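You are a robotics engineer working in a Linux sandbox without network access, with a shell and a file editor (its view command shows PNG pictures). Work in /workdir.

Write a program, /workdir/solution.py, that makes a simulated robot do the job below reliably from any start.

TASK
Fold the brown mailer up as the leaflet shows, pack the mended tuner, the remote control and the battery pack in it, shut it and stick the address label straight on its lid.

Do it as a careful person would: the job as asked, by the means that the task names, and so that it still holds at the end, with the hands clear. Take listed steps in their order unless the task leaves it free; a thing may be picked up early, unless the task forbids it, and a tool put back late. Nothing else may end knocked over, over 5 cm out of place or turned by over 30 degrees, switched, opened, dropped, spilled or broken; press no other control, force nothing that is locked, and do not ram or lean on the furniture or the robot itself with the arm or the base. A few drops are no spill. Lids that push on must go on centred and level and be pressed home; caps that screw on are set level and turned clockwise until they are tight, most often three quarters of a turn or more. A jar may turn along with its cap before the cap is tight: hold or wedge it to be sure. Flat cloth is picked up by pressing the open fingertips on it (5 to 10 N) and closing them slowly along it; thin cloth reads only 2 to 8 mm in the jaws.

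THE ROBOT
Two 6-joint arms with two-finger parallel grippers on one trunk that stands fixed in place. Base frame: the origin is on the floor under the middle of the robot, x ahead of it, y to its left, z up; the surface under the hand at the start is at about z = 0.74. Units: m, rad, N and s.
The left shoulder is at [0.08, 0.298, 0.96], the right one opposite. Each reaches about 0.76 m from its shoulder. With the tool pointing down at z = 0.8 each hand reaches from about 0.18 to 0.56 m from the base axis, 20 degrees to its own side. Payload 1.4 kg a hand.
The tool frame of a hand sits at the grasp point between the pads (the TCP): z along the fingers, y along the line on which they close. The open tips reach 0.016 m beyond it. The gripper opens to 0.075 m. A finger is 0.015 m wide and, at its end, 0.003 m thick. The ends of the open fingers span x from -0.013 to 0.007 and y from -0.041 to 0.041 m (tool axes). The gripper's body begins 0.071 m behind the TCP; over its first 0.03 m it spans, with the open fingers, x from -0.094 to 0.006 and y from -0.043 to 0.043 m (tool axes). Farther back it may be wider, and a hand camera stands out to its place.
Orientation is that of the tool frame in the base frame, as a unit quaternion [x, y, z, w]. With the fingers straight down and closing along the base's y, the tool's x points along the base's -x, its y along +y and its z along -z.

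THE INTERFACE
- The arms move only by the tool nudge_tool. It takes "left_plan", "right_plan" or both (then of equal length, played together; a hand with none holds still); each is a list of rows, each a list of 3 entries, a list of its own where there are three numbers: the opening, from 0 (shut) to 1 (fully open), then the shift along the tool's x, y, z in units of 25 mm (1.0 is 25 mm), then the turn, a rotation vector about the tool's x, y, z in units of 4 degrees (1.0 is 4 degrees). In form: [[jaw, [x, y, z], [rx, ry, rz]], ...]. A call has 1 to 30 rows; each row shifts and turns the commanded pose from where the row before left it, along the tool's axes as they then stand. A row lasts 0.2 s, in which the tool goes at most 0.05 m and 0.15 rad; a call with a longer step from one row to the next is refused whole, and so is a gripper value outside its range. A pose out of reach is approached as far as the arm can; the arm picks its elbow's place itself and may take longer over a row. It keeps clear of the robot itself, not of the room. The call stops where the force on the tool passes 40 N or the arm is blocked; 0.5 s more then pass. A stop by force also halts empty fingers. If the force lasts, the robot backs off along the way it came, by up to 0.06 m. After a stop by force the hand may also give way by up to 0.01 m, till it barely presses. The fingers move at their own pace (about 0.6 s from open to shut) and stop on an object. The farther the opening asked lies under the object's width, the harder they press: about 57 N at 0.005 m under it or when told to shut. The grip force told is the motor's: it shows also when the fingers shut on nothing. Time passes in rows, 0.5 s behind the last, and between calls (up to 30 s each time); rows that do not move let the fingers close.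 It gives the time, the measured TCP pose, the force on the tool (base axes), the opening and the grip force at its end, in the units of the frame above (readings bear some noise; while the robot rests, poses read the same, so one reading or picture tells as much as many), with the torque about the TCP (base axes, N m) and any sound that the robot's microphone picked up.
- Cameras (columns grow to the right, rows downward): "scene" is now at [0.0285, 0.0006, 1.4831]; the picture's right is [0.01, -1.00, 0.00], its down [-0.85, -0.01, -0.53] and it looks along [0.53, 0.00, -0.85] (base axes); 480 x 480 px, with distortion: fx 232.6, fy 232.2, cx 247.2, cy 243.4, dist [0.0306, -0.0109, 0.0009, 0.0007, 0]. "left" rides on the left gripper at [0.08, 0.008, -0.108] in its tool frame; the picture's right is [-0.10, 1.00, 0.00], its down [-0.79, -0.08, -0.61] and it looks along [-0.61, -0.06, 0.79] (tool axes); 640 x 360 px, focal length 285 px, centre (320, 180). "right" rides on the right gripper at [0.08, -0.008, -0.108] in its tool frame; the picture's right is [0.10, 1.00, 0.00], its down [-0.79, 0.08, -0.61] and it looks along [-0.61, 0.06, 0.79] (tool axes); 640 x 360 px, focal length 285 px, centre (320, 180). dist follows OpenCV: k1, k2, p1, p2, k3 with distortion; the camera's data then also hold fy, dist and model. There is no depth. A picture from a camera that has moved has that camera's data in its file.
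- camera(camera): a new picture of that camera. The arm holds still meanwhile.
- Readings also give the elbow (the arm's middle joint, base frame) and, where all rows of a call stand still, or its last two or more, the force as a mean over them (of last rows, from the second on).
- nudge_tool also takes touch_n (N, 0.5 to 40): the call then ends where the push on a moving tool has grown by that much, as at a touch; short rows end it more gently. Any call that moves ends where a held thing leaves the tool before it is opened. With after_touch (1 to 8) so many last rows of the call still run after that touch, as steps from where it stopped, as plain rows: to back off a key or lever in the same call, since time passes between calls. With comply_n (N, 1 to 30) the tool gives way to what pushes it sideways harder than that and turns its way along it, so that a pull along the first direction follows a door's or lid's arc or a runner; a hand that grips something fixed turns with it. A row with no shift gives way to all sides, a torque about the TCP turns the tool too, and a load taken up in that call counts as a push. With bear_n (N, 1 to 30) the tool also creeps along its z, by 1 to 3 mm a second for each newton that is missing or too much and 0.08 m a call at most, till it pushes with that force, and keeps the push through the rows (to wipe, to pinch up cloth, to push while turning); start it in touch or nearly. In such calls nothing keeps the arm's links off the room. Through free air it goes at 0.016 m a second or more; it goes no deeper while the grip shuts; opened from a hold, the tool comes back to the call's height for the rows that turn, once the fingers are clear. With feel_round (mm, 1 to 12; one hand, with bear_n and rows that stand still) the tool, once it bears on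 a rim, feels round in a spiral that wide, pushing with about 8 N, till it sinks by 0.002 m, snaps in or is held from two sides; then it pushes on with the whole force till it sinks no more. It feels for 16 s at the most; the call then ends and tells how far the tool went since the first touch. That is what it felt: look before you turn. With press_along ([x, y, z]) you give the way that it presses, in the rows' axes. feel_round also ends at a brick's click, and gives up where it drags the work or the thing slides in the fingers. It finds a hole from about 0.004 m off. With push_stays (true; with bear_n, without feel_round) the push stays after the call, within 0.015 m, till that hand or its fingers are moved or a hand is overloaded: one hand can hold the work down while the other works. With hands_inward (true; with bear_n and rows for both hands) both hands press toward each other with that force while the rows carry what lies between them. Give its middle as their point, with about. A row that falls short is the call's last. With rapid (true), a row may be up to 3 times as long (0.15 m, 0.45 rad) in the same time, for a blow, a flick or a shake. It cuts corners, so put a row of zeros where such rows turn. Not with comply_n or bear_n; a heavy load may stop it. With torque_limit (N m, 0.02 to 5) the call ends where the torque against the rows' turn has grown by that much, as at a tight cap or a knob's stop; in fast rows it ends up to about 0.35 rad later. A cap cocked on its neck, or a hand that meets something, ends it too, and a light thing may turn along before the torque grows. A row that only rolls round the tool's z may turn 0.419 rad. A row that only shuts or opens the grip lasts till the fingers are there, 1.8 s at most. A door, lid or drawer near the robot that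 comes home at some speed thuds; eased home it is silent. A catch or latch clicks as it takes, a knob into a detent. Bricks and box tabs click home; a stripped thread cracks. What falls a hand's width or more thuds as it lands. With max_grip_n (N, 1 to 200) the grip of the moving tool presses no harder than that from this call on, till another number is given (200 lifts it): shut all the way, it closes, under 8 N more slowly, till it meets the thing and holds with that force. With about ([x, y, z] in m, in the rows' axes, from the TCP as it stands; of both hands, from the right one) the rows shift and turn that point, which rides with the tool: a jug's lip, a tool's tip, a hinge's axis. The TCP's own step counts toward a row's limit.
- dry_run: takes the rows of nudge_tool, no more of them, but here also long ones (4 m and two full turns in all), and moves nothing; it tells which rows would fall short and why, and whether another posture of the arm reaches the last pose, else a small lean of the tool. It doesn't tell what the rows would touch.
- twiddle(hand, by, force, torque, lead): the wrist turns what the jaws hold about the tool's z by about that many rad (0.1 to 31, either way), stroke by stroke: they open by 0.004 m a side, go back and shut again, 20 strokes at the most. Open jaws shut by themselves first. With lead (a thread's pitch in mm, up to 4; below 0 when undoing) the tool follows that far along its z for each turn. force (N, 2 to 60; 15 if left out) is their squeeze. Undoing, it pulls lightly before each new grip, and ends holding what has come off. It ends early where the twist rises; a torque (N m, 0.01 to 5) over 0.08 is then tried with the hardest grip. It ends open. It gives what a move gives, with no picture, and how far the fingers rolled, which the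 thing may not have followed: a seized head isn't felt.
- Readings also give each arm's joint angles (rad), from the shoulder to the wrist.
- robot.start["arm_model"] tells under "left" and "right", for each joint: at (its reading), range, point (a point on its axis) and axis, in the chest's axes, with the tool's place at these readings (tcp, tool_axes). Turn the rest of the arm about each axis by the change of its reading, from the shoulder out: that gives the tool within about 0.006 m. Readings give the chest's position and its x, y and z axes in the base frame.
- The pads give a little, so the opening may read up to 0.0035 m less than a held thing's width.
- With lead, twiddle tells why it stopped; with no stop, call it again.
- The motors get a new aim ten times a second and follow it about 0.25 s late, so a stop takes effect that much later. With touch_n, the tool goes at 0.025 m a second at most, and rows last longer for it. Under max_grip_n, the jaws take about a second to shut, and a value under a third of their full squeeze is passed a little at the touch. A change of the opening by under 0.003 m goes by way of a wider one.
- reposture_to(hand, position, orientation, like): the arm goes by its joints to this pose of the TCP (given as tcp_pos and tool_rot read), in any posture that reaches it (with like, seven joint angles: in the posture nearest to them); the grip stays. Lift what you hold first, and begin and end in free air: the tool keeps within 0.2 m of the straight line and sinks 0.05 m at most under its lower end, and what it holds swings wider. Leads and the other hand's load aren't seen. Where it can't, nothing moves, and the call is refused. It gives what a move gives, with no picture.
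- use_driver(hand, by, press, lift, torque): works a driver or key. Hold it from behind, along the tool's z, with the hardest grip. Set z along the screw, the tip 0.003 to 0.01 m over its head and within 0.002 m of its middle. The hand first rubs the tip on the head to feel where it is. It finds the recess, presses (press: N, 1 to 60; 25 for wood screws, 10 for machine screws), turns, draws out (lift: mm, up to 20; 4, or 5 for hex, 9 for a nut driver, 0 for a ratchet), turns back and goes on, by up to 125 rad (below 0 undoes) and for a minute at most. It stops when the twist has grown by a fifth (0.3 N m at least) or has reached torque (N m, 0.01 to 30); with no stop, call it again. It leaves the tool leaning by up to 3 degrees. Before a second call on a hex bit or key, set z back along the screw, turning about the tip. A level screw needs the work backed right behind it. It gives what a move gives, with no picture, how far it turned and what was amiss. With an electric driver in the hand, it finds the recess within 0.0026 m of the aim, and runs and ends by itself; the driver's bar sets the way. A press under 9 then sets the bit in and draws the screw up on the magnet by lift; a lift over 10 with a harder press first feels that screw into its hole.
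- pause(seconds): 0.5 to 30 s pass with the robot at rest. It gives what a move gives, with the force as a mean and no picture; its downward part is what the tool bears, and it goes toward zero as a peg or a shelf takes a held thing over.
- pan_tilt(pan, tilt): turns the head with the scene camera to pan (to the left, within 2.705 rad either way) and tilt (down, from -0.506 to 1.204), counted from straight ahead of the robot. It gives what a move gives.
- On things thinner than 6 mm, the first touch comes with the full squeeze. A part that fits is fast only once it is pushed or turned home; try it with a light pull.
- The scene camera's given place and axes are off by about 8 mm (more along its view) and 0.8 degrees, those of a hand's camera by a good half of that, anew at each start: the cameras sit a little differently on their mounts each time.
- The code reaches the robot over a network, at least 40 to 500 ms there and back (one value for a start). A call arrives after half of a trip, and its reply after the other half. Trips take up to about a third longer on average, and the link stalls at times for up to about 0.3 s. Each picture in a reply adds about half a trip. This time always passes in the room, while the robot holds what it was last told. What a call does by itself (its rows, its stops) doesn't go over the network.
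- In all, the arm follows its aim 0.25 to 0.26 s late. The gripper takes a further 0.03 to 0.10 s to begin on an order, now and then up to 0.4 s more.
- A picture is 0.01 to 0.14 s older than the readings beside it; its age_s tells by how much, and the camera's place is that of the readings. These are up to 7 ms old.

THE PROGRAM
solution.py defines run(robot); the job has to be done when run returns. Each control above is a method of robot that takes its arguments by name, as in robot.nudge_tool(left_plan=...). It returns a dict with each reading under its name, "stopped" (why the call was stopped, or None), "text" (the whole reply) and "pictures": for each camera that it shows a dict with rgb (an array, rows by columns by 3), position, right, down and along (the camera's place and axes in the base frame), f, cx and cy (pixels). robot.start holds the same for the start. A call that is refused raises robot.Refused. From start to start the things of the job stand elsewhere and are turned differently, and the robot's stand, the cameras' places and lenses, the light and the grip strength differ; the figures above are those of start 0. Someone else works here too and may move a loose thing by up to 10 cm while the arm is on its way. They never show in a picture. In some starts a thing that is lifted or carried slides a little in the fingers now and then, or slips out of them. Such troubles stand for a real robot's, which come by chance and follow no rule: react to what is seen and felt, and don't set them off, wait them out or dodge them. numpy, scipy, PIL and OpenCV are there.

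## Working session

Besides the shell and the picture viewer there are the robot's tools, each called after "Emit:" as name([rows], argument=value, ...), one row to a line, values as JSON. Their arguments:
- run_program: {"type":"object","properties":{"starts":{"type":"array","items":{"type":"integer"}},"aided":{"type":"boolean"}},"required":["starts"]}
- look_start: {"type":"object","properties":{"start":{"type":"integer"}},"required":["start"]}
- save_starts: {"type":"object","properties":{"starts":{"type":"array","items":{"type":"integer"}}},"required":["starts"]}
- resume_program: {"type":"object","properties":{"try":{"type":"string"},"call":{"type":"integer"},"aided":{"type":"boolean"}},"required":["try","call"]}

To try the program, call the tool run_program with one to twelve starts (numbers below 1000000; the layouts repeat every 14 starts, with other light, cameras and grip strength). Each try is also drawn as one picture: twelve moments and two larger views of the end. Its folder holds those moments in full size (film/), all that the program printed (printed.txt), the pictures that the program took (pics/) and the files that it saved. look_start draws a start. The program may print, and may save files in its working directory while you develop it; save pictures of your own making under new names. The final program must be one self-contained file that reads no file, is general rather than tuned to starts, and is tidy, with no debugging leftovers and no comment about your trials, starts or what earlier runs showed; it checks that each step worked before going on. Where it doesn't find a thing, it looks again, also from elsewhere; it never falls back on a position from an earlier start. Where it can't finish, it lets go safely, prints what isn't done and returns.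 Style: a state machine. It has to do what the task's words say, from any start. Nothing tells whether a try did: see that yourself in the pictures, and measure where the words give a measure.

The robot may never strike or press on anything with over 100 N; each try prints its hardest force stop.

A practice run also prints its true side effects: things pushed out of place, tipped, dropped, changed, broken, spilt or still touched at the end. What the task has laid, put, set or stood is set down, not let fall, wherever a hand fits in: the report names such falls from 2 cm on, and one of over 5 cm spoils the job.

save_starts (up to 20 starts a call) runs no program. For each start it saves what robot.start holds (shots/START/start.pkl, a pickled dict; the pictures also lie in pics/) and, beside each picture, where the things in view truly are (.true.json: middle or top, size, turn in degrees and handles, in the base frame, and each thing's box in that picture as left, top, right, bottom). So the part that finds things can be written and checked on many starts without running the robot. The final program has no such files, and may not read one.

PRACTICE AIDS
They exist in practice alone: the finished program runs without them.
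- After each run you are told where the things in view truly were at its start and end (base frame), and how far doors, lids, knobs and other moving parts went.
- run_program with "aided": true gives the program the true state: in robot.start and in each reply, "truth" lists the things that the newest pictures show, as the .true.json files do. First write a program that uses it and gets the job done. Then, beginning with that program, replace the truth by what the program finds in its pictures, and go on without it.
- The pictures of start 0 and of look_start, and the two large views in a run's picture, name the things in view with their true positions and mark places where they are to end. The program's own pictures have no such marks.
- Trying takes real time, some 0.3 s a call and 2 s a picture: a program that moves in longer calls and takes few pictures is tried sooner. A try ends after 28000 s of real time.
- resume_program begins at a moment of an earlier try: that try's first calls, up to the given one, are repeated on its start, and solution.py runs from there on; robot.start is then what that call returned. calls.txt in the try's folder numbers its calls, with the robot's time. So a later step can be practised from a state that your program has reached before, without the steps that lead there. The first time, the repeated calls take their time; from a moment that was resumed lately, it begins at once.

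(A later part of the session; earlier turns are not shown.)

```bash
cd /workdir && ls && wc -l src/*.py && cat src/a_motion.py src/b_cam.py
```

```text
build.sh
clear.py
crop.py
ends.sh
last.sh
lg.sh
lib.py
low.py
mock.py
mont.py
old
pics
reach.py
runs
shots
solution.py
src
start0
t_cal.py
t_cal2.py
t_cal3.py
t_cal4.py
t_dry.py
t_rect.py
t_scene.py
te.py
ti.py
tt.py
tv.py
v
   338 src/a_motion.py
    44 src/b_cam.py
   243 src/c_blank.py
    50 src/d_mailer.py
   196 src/d_track.py
    52 src/d_wares.py
   140 src/dev.py
   154 src/e_bench.py
     2 src/exp60.py
    17 src/exp61.py
     8 src/exp62.py
     9 src/exp63.py
     6 src/exp70.py
   158 src/g_walls.py
   200 src/h_sides.py
   223 src/i_goods.py
   126 src/j_lid.py
   108 src/k_label.py
    45 src/kin.py
    11 src/z_machine.py
  2130 total
import re
from collections import namedtuple

import cv2
import numpy as np
from scipy import ndimage
from scipy.optimize import least_squares
from scipy.spatial import KDTree
from scipy.spatial.transform import Rotation

# ---------------------------------------------------------------- geometry

X, Y, Z = np.eye(3)
HANDS = ("left", "right")
DOWN = np.diag([-1.0, 1.0, -1.0])
TIP = np.array([0.0, 0.0, 0.016])  # end of the fingers in the tool frame
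JAW_MAX = 0.075


def vec(*v):
    return np.array(v, float)


def unit(v):
    return np.asarray(v, float) / np.linalg.norm(v)


def expm(w):
    return cv2.Rodrigues(np.asarray(w, float))[0]


def logm(R):
    return Rotation.from_matrix(R).as_rotvec()


def rot(axis, deg):
    return expm(unit(axis) * np.radians(deg))


def sind(deg):
    return np.sin(np.radians(deg))


def cosd(deg):
    return np.cos(np.radians(deg))


def wrap(deg, period=360.0):
    return (deg + period / 2) % period - period / 2


def ori(yaw=0.0, pitch=0.0, roll=0.0):
    """Fingers down, leaned by pitch toward the heading yaw, then rolled about themselves."""
    return rot(Z, yaw) @ rot(Y, -pitch) @ DOWN @ rot(Z, roll)


def corners(low, high):
    return np.stack(np.meshgrid(*zip(low, high)), -1).reshape(-1, len(low))


def rod(a, b, radius):
    """Points that span a rod with round ends."""
    ball = radius * np.array([unit(np.subtract(way, 1)) for way in np.ndindex(3, 3, 3) if way != (1, 1, 1)])
    return np.vstack([a + ball, b + ball])


def newton_step(misses, x, size=1e-5):
    """One Gauss-Newton step toward the least squares of misses(x)."""
    r = misses(x)
    J = np.array([misses(x + size * e) - r for e in np.eye(len(x))]).T / size
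    return x - np.linalg.lstsq(J, r, rcond=None)[0]


class Failed(Exception):
    """A step did not work."""


def require(condition, otherwise):
    if not condition:
        raise Failed(otherwise)


# ---------------------------------------------------------------- arms

JOINTS = [0, 1, 3, 4, 5, 6]
STIFFNESS = vec(80, 80, 80, 10, 10, 10)  # N m / rad
LAG = vec(0, 0, 0, 0.45, 0.45, 0.45)  # rows by which the wrist follows later than the arm
PLAY = np.radians([0.22, 0.09, 0.0, 0.04, 0.09, 0.08])  # by which a link trails its motor
# An arm's errors: link angles minus motor readings (6), shift of the tool (3), shift and turn of the camera's mount (6).
ERROR_GUESS = np.r_[np.radians([0.0, 0.0, 0.4, 0.0, 0.0, 0.0]), np.zeros(9)]
ERROR_SPREAD = np.r_[np.radians([0.5, 0.5, 0.5, 3.0, 3.0, 3.0]), [0.002] * 3, [0.004] * 3, [0.008] * 3]
MIDDLE_POSTURE = vec(0.0, 0.55, 1.5, 0.9, 1.57, 0.0)
LIMIT_MARGIN = 0.10
MOST_STRAIN = vec(0.098, 0.28)  # m, rad; a hand that trails its aim by much more counts as blocked
WRIST, CAMERA = vec(-0.044, 0, -0.185), vec(0.08, 0, -0.124)  # from the fingertips, in the tool's axes
FINGER = (((0.007, 0), (-0.007, 0), (-0.04, 0.037), (-0.06, 0.051), (-0.06, 0.085), (0.007, 0.085)),  # x and depth behind the tip
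          ((-0.06, 0.051), (-0.094, 0.062), (-0.094, 0.085), (-0.06, 0.085)))


class Pose:
    """Where the fingertips are to be, the opening, and the force that they are to exert."""

    def __init__(self, p, R, jaw=0.0, push=(0, 0, 0)):
        self.p, self.R, self.jaw, self.push = np.array(p, float), R, jaw, np.array(push, float)

    def but(self, by=(0, 0, 0), jaw=None, push=(0, 0, 0)):
        return Pose(self.p + by, self.R, self.jaw if jaw is None else jaw, push)

    def toward(self, other, s):
        return Pose(self.p + s * (other.p - self.p), self.R @ expm(s * logm(self.R.T @ other.R)),
                    self.jaw + s * (other.jaw - self.jaw), self.push + s * (other.push - self.push))


class Arm:
    def __init__(self, start, hand):
        model, chest = start["arm_model"][hand], np.array(start["chest position"])
        self.hand = hand
        self.side = 1 if hand == "left" else -1
        self.q0 = np.array(model["at"])[JOINTS]
        self.limits = np.array(model["range"])[JOINTS] + [LIMIT_MARGIN, -LIMIT_MARGIN]
        self.limits[2, 0] = 0.42  # the elbow stays bent
        self.points = np.array(model["point"])[JOINTS] + chest
        self.axes = np.array([unit(model["axis"][j]) for j in JOINTS])
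        self.R0 = Rotation.from_matrix(np.array(model["tool_axes"]).T).as_matrix()
        self.p0 = np.array(model["tcp"]) + chest + self.R0 @ TIP
        self.read(start)
        self.sent = Pose(self.p0 - self.R0 @ TIP, self.R0, self.width)
        self.way = np.zeros(6)
        self.set_errors(ERROR_GUESS)
        self.miss = 0.0
        self.q_goal = self.drawn = self.q.copy()
        self.goal = Pose(*self.true_fk(self.q)[:2], self.width)

    def read(self, reply):
        self.q = np.array(reply[self.hand + "_joint angles"])[JOINTS]
        self.width = reply[self.hand + "_gripper_width"]
        self.force = np.array(reply[self.hand + "_ft_force"])

    def aim_is_reading(self, reply):
        self.sent = Pose(reply[self.hand + "_tcp_pos"], Rotation.from_quat(reply[self.hand + "_tool_rot"]).as_matrix(), self.sent.jaw)

    def chain(self, q):
        """Fingertip place and tool axes, and a point and the direction of each joint's axis."""
        R, t = np.eye(3), np.zeros(3)
        points, axes = np.zeros((6, 3)), np.zeros((6, 3))
        for i in range(6):
            points[i], axes[i] = R @ self.points[i] + t, R @ self.axes[i]
            R = R @ expm(self.axes[i] * (q[i] - self.q0[i]))
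            t = points[i] - R @ self.points[i]
        return R @ self.p0 + t, R @ self.R0, points, axes

    def fk(self, q):
        """Fingertip place, tool axes and Jacobian as the robot itself reckons them."""
        p, R, points, axes = self.chain(q)
        a, r = axes.T, (p - points).T
        return p, R, np.concatenate([a[[1, 2, 0]] * r[[2, 0, 1]] - a[[2, 0, 1]] * r[[1, 2, 0]], a])

    def set_errors(self, errors):
        self.errors, self.offset, self.mount = errors, errors[:6], errors[9:]
        self.shift = errors[6:9] + self.fk(MIDDLE_POSTURE)[0] - self.fk(MIDDLE_POSTURE + self.offset)[0]

    def true_fk(self, q):
        p, R, J = self.fk(q + self.offset)
        return p + self.shift, R, J

    def solve(self, p, R, q=None):
        """Joint readings that bring the fingertips to a pose, and by how much they miss it."""
        q = (self.q_goal if q is None else q).copy()
        weight = vec(1, 1, 1, 0.1, 0.1, 0.1)
        for _ in range(60):
            pc, Rc, J = self.true_fk(q)
            e = weight * np.r_[p - pc, logm(R @ Rc.T)]
            J = weight[:, None] * J
            dq = np.linalg.solve(J.T @ J + 2e-5 * np.eye(6), J.T @ e)
            stuck = ((q <= self.limits[:, 0]) & (dq < 0)) | ((q >= self.limits[:, 1]) & (dq > 0))
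            if stuck.any():
                J[:, stuck] = 0
                dq = np.linalg.solve(J.T @ J + 2e-5 * np.eye(6), J.T @ e)
            if np.abs(dq).max() < 1e-4:
                break
            q = np.clip(q + dq * min(1.0, 0.3 / np.abs(dq).max()), *self.limits.T)
        return q, np.linalg.norm(e)

    def reaches(self, pose):
        """Whether the hand can take a pose, clear of the beam that carries the arms."""
        wrist, camera = pose.p + pose.R @ WRIST, pose.p + pose.R @ CAMERA
        return wrist[0] > 0.215 and camera[0] > 0.19 and self.solve(pose.p, pose.R, self.facing(pose.p))[1] < 0.001

    def facing(self, p):
        """The middle posture, turned toward a point."""
        return MIDDLE_POSTURE + np.radians([self.bearing(p), 0, 0, 0, 0, 0])

    def bearing(self, p):
        return np.degrees(np.arctan2(p[1] - self.points[0, 1], p[0] - self.points[0, 0]))

    def friction(self, q):
        """How far each joint trails its aim (rad); the shoulder's share grows with its load."""
        shoulder = np.clip(0.0165 + 0.016 * np.sin(q[1]), 0.010, 0.031)
        return vec(0.005, shoulder, 0.0175, 0.015, 0.0125, 0.0125) + PLAY

    @property
    def now(self):
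        return Pose(*self.true_fk(self.q - PLAY * self.way)[:2], self.goal.jaw)

    def parts(self):
        """The arm as it stands, as convex clouds of points."""
        p, R, points, axes = self.chain(self.q + self.offset)
        wrist = p + R @ WRIST
        shoulder, elbow, forearm = [point + axes[3] * (axes[3] @ (wrist - point)) for point in points[1:4]]
        hand = [[(x, s * (self.width / 2 + thick), -d) for x, d in profile for thick in (0, 0.003 + 0.28 * d)] for s in (1, -1) for profile in FINGER]
        hand += [corners((-0.096, -0.05, -0.125), (0.008, 0.05, -0.075)), rod(WRIST, vec(-0.044, 0, -0.13), 0.036),
                 rod(vec(-0.02, 0, -0.138), CAMERA, 0.014), rod(CAMERA, CAMERA + [0.01, 0, -0.015], 0.028)]
        parts = [p + np.array(part) @ R.T for part in hand]
        parts += [rod(wrist, wrist + self.side * 0.07 * axes[4], 0.042), rod(wrist, forearm, 0.048), rod(forearm, elbow, 0.05), rod(elbow, shoulder, 0.06)]
        return [part + self.shift for part in parts]

    def aims(self, poses, lead):
        """Aims for a run of poses; each joint's aim leads by its friction and by the push asked for."""
        aims = []
        if not self.goal.push.any():
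            self.drawn = self.q - PLAY * self.way
        for pose in poses:
            q, miss = self.solve(pose.p, pose.R)
            self.miss = max(self.miss, miss)
            J = self.fk(q)[2]
            give = J[:3].T @ pose.push / STIFFNESS
            give /= max(1.0, *np.linalg.norm((J @ give).reshape(2, 3), axis=1) / MOST_STRAIN)
            change = q + 0.2 * give - self.drawn
            moving = np.abs(change) > 0.002
            self.way = np.where(moving, np.sign(change), self.way)
            self.drawn = self.drawn + change * moving
            aim = np.clip(q + lead * self.way * self.friction(q) + give + LAG * (q - self.q_goal), *(self.limits + [-0.03, 0.03]).T)
            p, R, _ = self.fk(aim)
            aims.append(Pose(p - R @ TIP, R, pose.jaw))
            self.q_goal, self.goal = q, pose
        return aims

    def row(self, aim):
        shift = self.sent.R.T @ (aim.p - self.sent.p)
        turn = np.degrees(logm(self.sent.R.T @ aim.R))
        self.sent = aim
        return [float(np.clip(aim.jaw / JAW_MAX, 0, 1)), (shift / 0.025).tolist(), (turn / 4).tolist()]


def between(first, keys, shift, turn, load=np.inf):
    """Fills in steps between keys, each {arm: Pose}, so that none is longer than the bounds."""
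    last, steps = dict(first), []
    for key in keys:
        n = 1
        for arm, pose in key.items():
            was = last[arm]
            size = max(np.linalg.norm(pose.p - was.p) / shift, np.linalg.norm(logm(was.R.T @ pose.R)) / turn,
                       np.linalg.norm(pose.push - was.push) / load)
            n = max(n, int(np.ceil(size - 1e-6)))
        steps += [{arm: was.toward(key.get(arm, was), i / n) for arm, was in last.items()} for i in range(1, n + 1)]
        last.update(key)
    return steps


class Body:
    def __init__(self, robot):
        self.robot = robot
        self.arms = {hand: Arm(robot.start, hand) for hand in HANDS}
        self.left, self.right = self.arms["left"], self.arms["right"]
        self.both = (self.left, self.right)
        self.reply = robot.start
        self.clicks, self.still = 0, False

    def other(self, arm):
        return self.right if arm is self.left else self.left

    def take(self, reply):
        self.reply = reply
        self.clicks += sum(line.count("click") for line in reply["text"].splitlines() if line.startswith("heard"))
        for arm in self.arms.values():
            arm.read(reply)
            if "commanded pose is now the measured one" in reply["text"]:
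                arm.aim_is_reading(reply)
        for arm in self.arms.values():
            if arm.hand + " hand out of reach" in reply["text"]:
                self.agree_on_aim(arm)

    def agree_on_aim(self, arm):
        """After a row has fallen short the robot's aim is unknown: it is set to where the hand is."""
        arm.aim_is_reading(self.reply)
        try:
            self.take(self.robot.reposture_to(hand=arm.hand, position=self.reply[arm.hand + "_tcp_pos"],
                                              orientation=self.reply[arm.hand + "_tool_rot"], like=self.reply[arm.hand + "_joint angles"]))
        except self.robot.Refused as refusal:
            print("The hand's aim could not be set:", refusal)

    def move(self, *keys, speed=0.12, rest=1, lead=1.0, **options):
        """Goes through keys, each {arm: Pose}; the arms of one key arrive together."""
        arms = [arm for arm in self.arms.values() if any(arm in key for key in keys)]
        steps = between({arm: arm.goal for arm in arms}, keys, 0.2 * speed, min(0.1, 0.02 + speed), min(2.5, 40 * speed))
        steps += steps[-1:] * rest
        for i in range(0, len(steps), 26):
            aims = zip(*[arm.aims([step[arm] for step in steps[i:i + 26]], lead) for arm in arms])
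            self.play([dict(zip(arms, aim)) for aim in aims], options)

    def settle(self):
        """Waits till the arms have stopped swinging."""
        for _ in range(5):
            if self.still:
                return
            before = [arm.q for arm in self.both]
            self.take(self.robot.pause(seconds=0.5))
            self.still = np.allclose(before, [arm.q for arm in self.both], atol=0.0065)

    def catch_up(self, arms, within=0.004):
        """Hands that friction has held back pull harder, till they are level with their goals."""
        for _ in range(3):
            behind = {arm: (arm.goal.p - arm.now.p) * [1, 1, 0] for arm in arms}
            if max(np.linalg.norm(lag) for lag in behind.values()) < within:
                return
            self.move({arm: arm.goal.but(push=arm.goal.push + np.clip(170 * lag, -3, 3)) for arm, lag in behind.items()}, speed=0.03)

    def grip(self, arms, jaw, force=200, rest=3):
        """Sets the opening of some hands, which otherwise go on as they are."""
        self.move({arm: arm.goal.but(jaw=jaw, push=arm.goal.push) for arm in arms}, rest=rest, max_grip_n=force)

    def play(self, aims, options):
        """Sends aims as rows. A stop because the fingers lost touch is passed over; any other one fails the step."""
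        self.still = False
        while aims:
            before = {arm: arm.sent for arm in self.arms.values()}
            aims = between({arm: arm.sent for arm in aims[0]}, aims, 0.049, 0.148)
            plans = {arm.hand + "_plan": [arm.row(aim[arm]) for aim in aims[:30]] for arm in aims[0]}
            self.take(self.robot.nudge_tool(**plans, **options))
            stop = re.search(r"stopped in row (\d+).*left the tool", self.reply["text"])
            if stop:
                aims = [{**before, **aim} for aim in aims[int(stop[1]) - 1:]]
            elif self.reply["stopped"]:
                for arm in self.arms.values():
                    arm.q_goal, arm.goal = arm.q.copy(), arm.now
                raise Failed("the arms were stopped: " + str(self.reply["stopped"]))
            else:
                aims = aims[30:]


# ---------------------------------------------------------------- pictures

class View:
    """A picture with its camera; p and R (columns right, down, along) may be corrected afterwards."""
    doubt = (0.008, 0.012)  # m, rad by which they may be off

    def __init__(self, picture):
        self.rgb = np.asarray(picture["rgb"], np.uint8)
        self.p = np.array(picture["position"], float)
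        self.R = Rotation.from_matrix(np.array([picture[k] for k in ("right", "down", "along")]).T).as_matrix()
        self.f = vec(picture["f"], picture.get("fy", picture["f"]))
        self.c = vec(picture["cx"], picture["cy"]) - 0.5
        self.dist = np.array(picture.get("dist", np.zeros(5)), float)
        self.size = self.rgb.shape[1::-1]

    def project(self, points, p=None, R=None):
        local = (np.asarray(points) - (self.p if p is None else p)) @ (self.R if R is None else R)
        depth = np.maximum(local[..., 2], 1e-3)
        x, y = np.clip(local[..., 0] / depth, -50, 50), np.clip(local[..., 1] / depth, -50, 50)
        if self.dist.any():
            k1, k2, p1, p2, _ = self.dist
            r2 = np.minimum(x * x + y * y, 2.5)
            gain = 1 + r2 * (k1 + k2 * r2) + 2 * (p1 * y + p2 * x)
            x, y = x * gain + p2 * r2, y * gain + p1 * r2
        return np.stack([x * self.f[0] + self.c[0], y * self.f[1] + self.c[1]], -1)

    def rays(self, pixels):
        K = np.array([[self.f[0], 0, self.c[0]], [0, self.f[1], self.c[1]], [0, 0, 1]])
        xy = cv2.undistortPoints(np.asarray(pixels, float).reshape(-1, 1, 2), K, self.dist).reshape(-1, 2)
        return np.c_[xy, np.ones(len(xy))] @ self.R.T

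    def on_level(self, pixels, z):
        rays = self.rays(pixels)
        return self.p + rays * ((z - self.p[2]) / rays[:, 2:])

    def inside(self, pixels, margin=0):
        return ((pixels >= margin) & (pixels <= np.array(self.size) - 1 - margin)).all(-1)

    def warp(self, points, image=None):
        """The picture's colours at a grid of points."""
        uv = self.project(points).astype(np.float32)
        return cv2.remap(self.rgb if image is None else image, uv[..., 0], uv[..., 1], cv2.INTER_LINEAR)
```

```bash
cd /workdir && cat src/e_bench.py src/g_walls.py
```

```text
# ---------------------------------------------------------------- working at the mailer

TABLE = 0.74
FREE_PANELS = ("front", "back", "lid", "tuck", ("wing", 1), ("wing", -1))


class Bench(Body):
    def __init__(self, robot):
        super().__init__(robot)
        self.head, self.box, self.folds = None, None, dict.fromkeys(PANELS, 0.0)

    def parked(self, arm):
        return Pose([0.25, arm.side * 0.5, 0.95], ori(arm.side * 25), JAW_MAX)

    def park(self):
        self.move({arm: self.parked(arm) for arm in self.both}, speed=0.2)

    def look(self, arm=None):
        """A picture from a hand or from the head, with the robot's own parts marked."""
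        self.settle()
        name = arm.hand if arm else "scene"
        picture = self.robot.camera(camera=name)["pictures"][name]
        view = HandView(picture, arm) if arm else View(picture)
        if self.head and not arm:
            view.p, view.R = self.head
        grey = view.rgb[..., 0] < 1.5 * view.rgb[..., 2] + 10
        view.robot = grown(silhouette(view, [SLAB] + self.left.parts() + self.right.parts()), 8 if arm else 3) & grey
        return view

    def viewpoint(self, arm, target, turn, pitch, roll, distance):
        """A pose in which the hand's camera looks at a point, pitched no further than the arm needs."""
        for more in range(0, 60, 5):
            R = ori(arm.bearing(target) + arm.side * turn, pitch + more, arm.side * roll)
            pose = Pose(target - R @ (CAMERA + distance * unit([-0.61, 0, 0.79])), R, JAW_MAX)
            pose.p += [max(0, 0.2 - (pose.p + R @ CAMERA)[0], 0.22 - (pose.p + R @ WRIST)[0]), 0, max(0, target[2] + 0.05 - pose.p[2])]
            if arm.reaches(pose):
                break
        return pose

    def find_blank(self):
        """The head looks for the flat blank; gives its picture."""
        self.park()
        for pan, tilt in ((0.0, 1.05), (0.15, 1.15), (-0.15, 0.95)):
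            self.take(self.robot.pan_tilt(pan=pan, tilt=tilt))
            self.head, self.still = None, False
            view = self.look()
            self.box = match_creases(view, Frame([0.35, 0, TABLE], 0), 0.2, np.arange(-50, 51, 2))[0]
            if read_blank(view, self.box):
                return view
        raise Failed("the flat mailer is not to be seen")

    def measure_arms(self):
        """Each hand's camera looks at the blank from several sides, which tells where the fingers truly are."""
        read, tips = [], {}
        for arm in self.both:
            views, nearer = [], min(0, 0.4 * arm.side * self.box.o[1]) * vec(1, -arm.side, 0)
            for u, v, *outlook in ((0.0, 0.0, 15, -15, -10, 0.26), (0.01, 0.03, -25, 5, 20, 0.22), (0.03, 0.0, 5, -10, 70, 0.22),
                                   (0.0, -0.05, 5, 20, 0, 0.23), (0.11, 0.02, 25, 0, -20, 0.24), (0.02, 0.08, 30, -10, -40, 0.21)):
                self.move({arm: self.viewpoint(arm, self.box.out([u, arm.side * v, 0]) + nearer, *outlook)}, speed=0.18)
                views.append(self.look(arm))
                if read_blank(views[-1], self.box):
                    read.append(views[-1])
                    self.box = fit_arms([view for view in read if view.arm is arm], self.box, {})
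            tips[arm] = find_fingertips(views)
            self.move({arm: arm.goal.but(by=0.08 * Z)}, {arm: self.parked(arm)}, speed=0.2)
        require(read, "the hands' cameras do not find the mailer")
        self.box = fit_arms(read, self.box, tips)
        agreeing = [view.arm for view in read if np.median(np.abs(line_misses(view, self.box, view.seen))) < 3]
        require(min(map(agreeing.count, self.both)) >= 5, "the hands' pictures of the mailer do not agree")

    def measure_head(self, earlier):
        """Places the head's camera by the blank, which must not have moved since an earlier picture; gives the new one."""
        view = self.look()
        require(read_blank(view, self.box) and np.median(np.abs(line_misses(view, self.box, earlier.seen))) < 0.6,
                "the mailer moved while the arms were measured")
        self.head = view.p, view.R
        return view

    def locate(self, *loose, within=0.05):
        """Looks where the mailer lies and how its free panels stand; the loose ones may be far from where they are expected."""
        before, reach = self.box, {"back": 6, **{panel: 12 if panel in ("back", "front") else 32 for panel in loose}}
        frame, folds, fit = track_mailer([self.look(arm) for arm in (*self.both, None)], self.box, self.folds, reach)
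        require(fit > 0.2, "the mailer does not look as it should")
        self.box = frame
        self.folds.update({panel: folds[panel] for panel in (*FREE_PANELS, *loose)})
        require(np.linalg.norm(frame.o - before.o) < within, "the mailer has moved")

    # -- poses and small skills

    def at(self, p, R, jaw=0.0, push=(0, 0, 0), finger=0):
        """A pose given in the mailer's axes; with finger 1 or -1, p is the place of that fingertip."""
        R = self.box.R @ R
        return Pose(self.box.out(p) - finger * jaw / 2 * R[:, 1], R, jaw, self.box.R @ vec(*push))

    def on(self, panel, folds, p, R, jaw=0.0, push=(0, 0, 0), finger=0):
        """A pose given on the flat blank, carried along with a panel."""
        turn, shift = placement(panel, folds)
        return self.at(turn @ vec(*p) + shift, turn @ R, jaw, turn @ vec(*push), finger)

    def hold_down(self, arm, pose, force):
        self.move({arm: pose.but(0.012 * Z)}, speed=0.15)
        self.move({arm: pose}, speed=0.025)
        self.move({arm: pose.but(push=-force * Z)})

    def let_up(self, arm, height=0.03):
        self.move({arm: arm.goal.but()}, {arm: arm.goal.but(height * Z)})

    def let_go(self, arms, jaw):
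        """Hands ease off where they are and open."""
        self.move({arm: arm.now for arm in arms}, lead=0)
        self.move({arm: arm.goal.but(jaw=jaw) for arm in arms}, rest=3, lead=0, max_grip_n=200)

    def lies_at(self, goal, distance=0.012, angle=4):
        return np.linalg.norm(goal.o - self.box.o) < distance and abs(goal.yaw - self.box.yaw) < angle

    def slide(self, arms, goal):
        """Hands that have hold of the mailer slide it to a frame."""
        start = self.box
        grips = {arm: (start.into(arm.goal.p), start.R.T @ arm.goal.R, arm.goal.jaw) for arm in arms}
        keys = []
        for share in np.linspace(0.2, 1, 5):
            self.box = start.toward(goal, share)
            keys.append({arm: self.at(*grip) for arm, grip in grips.items()})
        self.move(*keys, speed=0.07)

    def bear_on(self, arm, force):
        """A hand that has hold of the mailer presses it on the table."""
        self.move({arm: arm.goal.but(push=-0.6 * force * Z)}, speed=0.04)
        self.move({arm: arm.goal.but(arm.now.p - arm.goal.p, push=-force * Z)})

    def drag(self, goal, u, v, z):
        """Both hands press on the mailer, one each side of its middle, and slide it to a frame."""
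        def spot(arm, share):
            return self.box.toward(goal, share).out([u, arm.side * v, z])

        def hands(share, up=0.0, down=0.0, pull=0.0):
            return {arm: Pose(spot(arm, share) + up * Z, ori(-arm.side * 60, 24), 0.0,
                              pull * unit(spot(arm, share + 0.01) - spot(arm, share)) - down * Z) for arm in self.both}

        for _ in range(3):
            if self.lies_at(goal):
                return
            self.move(hands(0, 0.06), speed=0.2)
            self.locate()
            self.move(hands(0, 0.012))
            self.move(hands(0), hands(0, down=4), speed=0.025)
            self.move(*[hands(share, down=4, pull=2) for share in np.linspace(0, 1, 6)], speed=0.06)
            self.catch_up(self.both)
            self.move(hands(1), hands(1, 0.07))
            self.box = goal
            self.locate(within=0.2)
        require(self.lies_at(goal, 0.02, 7), "the mailer could not be slid into place")


# ---------------------------------------------------------------- the back and front walls

ONE_CARD = (0.0014, 0.0045)  # what the jaws read on one layer of card
LEFT_WING = ("wing", 1)


def holds(arm, widths):
    return widths[0] < arm.width < widths[1]


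class Walls(Bench):
    def by_wing(self, arm, back, lid, wing, slant, jaw=0.0, push=(0, 0, 0), out=0.0, u=0.192):
        """A pinch on the hand's own wing of the lid, the fingers slanting toward the wall."""
        s, out = arm.side, out - 0.014
        pose = self.on(("wing", s), {"back": back, "lid": lid, ("wing", s): wing},
                       (u + out * sind(slant), s * (0.135 + out * cosd(slant)), CARD / 2), ori(-s * (90 + slant), 90, -s * 90), jaw)
        return pose.but(push=self.box.R @ vec(*push))

    def at_wing_edge(self, tilt, deg, along=0.0, down=0.0, beyond=0.0, above=0.0):
        """The left hand's outer finger against the edge of its wing, bent by deg, pushing along the card."""
        ray, normal = vec(0, cosd(deg), sind(deg)), vec(0, -sind(deg), cosd(deg))
        push = crease_moment(deg, 0.114) / 0.065 * normal * (along > 0) - along * ray - down * Z
        return {self.left: self.at(vec(0.208, 0.092, 0.002 + above) + (0.065 + beyond) * ray, rot(X, -tilt) @ ori(0, 18), JAW_MAX, push, 1)}

    def on_flat_lid(self):
        return self.at((0.195, -0.025, 0.005), ori(45, 33))

    def square_blank(self):
        self.drag(self.flat_place, 0.05, 0.11, 0.004)
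        return "bend_wing"

    def bend_wing(self):
        """The right hand holds the lid down. The left one lifts the wing's edge by friction, till a fingertip fits under it."""
        left, right = self.both
        edge = self.at_wing_edge
        self.move({right: self.on_flat_lid().but(0.05 * Z), **edge(10, 0, beyond=0.01, above=0.06)}, speed=0.2)
        self.locate(LEFT_WING)
        self.hold_down(right, self.on_flat_lid(), 14)
        for force in (8, 9, 7, 8, 10, 6) * 2:
            if self.folds[LEFT_WING] > 4:
                break
            self.move(edge(10, 0, beyond=0.008, above=0.025), edge(10, 0, beyond=0.006, above=0.01))
            self.move(edge(10, 0, beyond=0.006), speed=0.02)
            self.move(*[edge(10, 0, along, down) for along, down in ((1, 0), (1, 7), (2, 0), (2, 7), (force - 1, 5), (force, 2))], speed=0.04)
            self.move(edge(10, 15, force), edge(8, 34, force))
            slipped = (left.goal.p - left.now.p) @ self.box.R[:, 1] > 0.015
            self.move(edge(10, 16, 3.0), edge(10, 16, beyond=0.012))
            if slipped:
                self.locate(LEFT_WING)
            else:
                self.folds[LEFT_WING] = 6
        require(self.folds[LEFT_WING] > 4, "the wing's edge could not be lifted from the table")
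        if self.folds[LEFT_WING] < 17:
            self.move(edge(22, 0, beyond=0.005, above=0.012))
            self.move(edge(22, 0, beyond=0.002), speed=0.02)
            self.move(edge(22, 0, 2, beyond=-0.002), edge(22, 12, 4, beyond=-0.003, above=-0.008), speed=0.04, rest=0)
            self.move(edge(20, 35, 3, above=-0.012), edge(15, 62, 1, above=-0.02), speed=0.07)
            self.move(edge(15, 30, beyond=0.015))
            self.folds[LEFT_WING] = 27
        return "take_wing"

    def take_wing(self):
        left, right = self.both
        self.move({left: self.by_wing(left, 0, 0, 35, -25, 0.04, out=0.05)}, speed=0.2)
        self.locate(LEFT_WING)
        require(self.folds[LEFT_WING] > 15, "the wing does not stay bent")
        bent = max(35, self.folds[LEFT_WING])
        self.move({left: self.by_wing(left, 0, 0, bent, -25, 0.04, out=0.045).but(-0.015 * Z)})
        self.move({left: self.by_wing(left, 0, 0, bent, -25, 0.03, out=0.02).but(-0.003 * Z)},
                  {left: self.by_wing(left, 0, 0, bent, -25, 0.012).but(0.002 * Z)}, speed=0.05)
        self.move({left: self.by_wing(left, 0, 0, 35, -25)}, speed=0.03, rest=6, max_grip_n=25)
        require(holds(left, ONE_CARD), "the wing is not between the fingers")
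        self.folds[LEFT_WING] = 33
        self.let_up(right)
        return "raise_back_wall"

    def raise_back_wall(self):
        """The left hand swings lid and wall up by the wing while the right one holds the floor."""
        left, right = self.both

        def on_floor():
            return self.at((-0.015, 0.04, 0.005), ori(55, 32))

        self.move({right: on_floor().but(0.03 * Z)}, speed=0.2)
        self.hold_down(right, on_floor(), 14)
        self.move(*[{left: self.by_wing(left, back, min(10, back / 3), wing, slant, push=1.8 * vec(-sind(back), 0, cosd(back)))}
                    for back, wing, slant in ((15, 32, -22), (30, 28, -15), (50, 22, -5), (70, 10, 14), (86, 0, 30))], speed=0.06, max_grip_n=12)
        self.move({left: self.by_wing(left, 84, 3, 0, 30, push=(-1.5, 0, -4))}, max_grip_n=60, rest=3)
        require(holds(left, ONE_CARD), "the wing slipped from the fingers")
        self.folds.update({"back": 82, "lid": 5, LEFT_WING: 2})
        self.let_up(right)
        return "set_back_wall"

    def set_back_wall(self):
        """Held by both wings the wall is bent far over, to stay up, and the lid a little back, out of the sides' way."""
        left, right = self.both

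        def wings(back, lid, push=(0, 0, 0)):
            return {left: self.by_wing(left, back, lid, min(lid, 0), 30, push=push), right: self.by_wing(right, back, lid, 0, max(24, 0.29 * (back + lid)), push=push)}

        def open_at(out):
            return {right: self.by_wing(right, self.folds["back"], self.folds["lid"], 0, 28, 0.06, out=out)}

        self.move({right: self.at((-0.03, -0.1, 0.1), ori(55, 35, 30), 0.06)}, open_at(0.06), speed=0.15)
        self.locate("back")
        self.move(open_at(0.05), open_at(0), speed=0.08)
        self.grip([right], 0.0, 60, rest=5)
        require(all(holds(arm, ONE_CARD) for arm in self.both), "a wing is not between the fingers")
        self.move(wings(80, 0))
        self.box = Frame([0.405, *self.fold_place.o[1:]], self.fold_place.yaw)
        self.move(wings(80, 0), speed=0.06)
        self.folds["back"] = 72
        self.locate("back")
        self.move(wings(85, 3, (-1.5, 0, -5)), wings(100, 8, (-2, 0, -5)), wings(118, 6, (-1.5, 0, -3.5)), wings(136, 7, (-1, 0, -2.8)), speed=0.06, rest=4)
        self.move(wings(130, -26, (-1, 0, -4)), speed=0.05, rest=3)
        self.move(wings(110, -10, (-1, 0, -2)), wings(88, -6), speed=0.06)
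        self.box = self.fold_place
        self.move(wings(88, -6, (0.4, 0, 0)), speed=0.06)
        self.move({left: self.by_wing(left, 86, -7, 0, 30, 0.06)}, rest=4, max_grip_n=200)
        self.move({left: self.by_wing(left, 88, -7, 0, 25, 0.06, out=0.052)}, {left: self.at((-0.03, 0.17, 0.15), ori(-75, 40), JAW_MAX)}, speed=0.15)
        self.folds.update({"back": 84, "lid": -7, LEFT_WING: -3})
        return "raise_front_wall"

    def raise_front_wall(self):
        """The right hand lifts its side of the mailer by the wing, so that the left one can take the front wall and turn it up."""
        left, right = self.both

        def lifted(deg, down=0.0):
            pose, pivot, turn = self.by_wing(right, 87, -6, 0, 23), self.box.out((0, 0.16, 0)), rot(self.box.R[:, 0], -deg)
            return {right: Pose(pivot + turn @ (pose.p - pivot), turn @ pose.R, 0.0, -down * Z)}

        def under(u, z, tilt, jaw=JAW_MAX):
            return {left: self.at((u, 0.035, z), rot(Y, -tilt) @ ori(-90, 38), jaw, finger=-1)}

        def wall_at(deg, jaw=0.0, down=0.0):
            return {left: self.at((-0.064 - 0.044 * cosd(deg), 0.04, 0.002 + 0.044 * sind(deg)), rot(Y, deg - 90) @ ori(-90, 38), jaw, -down * Z)}

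        self.move(under(-0.16, 0.11, 15), speed=0.2)
        self.locate("back")
        self.move(lifted(0), lifted(20), speed=0.06)
        self.move(under(-0.165, 0.055, 18), under(-0.158, 0.022, 26), speed=0.08)
        self.move(under(-0.114, 0.022, 42), speed=0.06)
        self.move({**lifted(9), **under(-0.104, 0.027, 42, 0.05)}, {**lifted(0, 3), **under(-0.098, 0.032, 42, 0.02)}, speed=0.05)
        self.move(wall_at(48), rest=4, max_grip_n=40)
        require(holds(left, (ONE_CARD[0], 0.01)), "the front wall is not between the fingers")
        self.move(wall_at(60, down=2), wall_at(75, down=3), wall_at(92, down=4), speed=0.06, max_grip_n=200)
        require(holds(left, ONE_CARD), "the front wall slipped from the fingers")
        self.move({right: self.by_wing(right, 80, -6, 0, 23, 0.07)}, rest=3)
        self.move({right: self.by_wing(right, 82, -6, 10, 23, 0.07, out=0.055)}, {right: self.at((0.01, -0.19, 0.13), ori(70, 48, 20), 0.06)}, speed=0.15)
        self.folds.update({"front": 89, "back": 71})
        self.locate("back")
        require(self.folds["back"] > 58, "the back wall does not stay up")
        if not self.lies_at(self.fold_place):
            self.slide([left], self.fold_place)
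        self.bear_on(left, 8)
        return "hold_right_ears"
```

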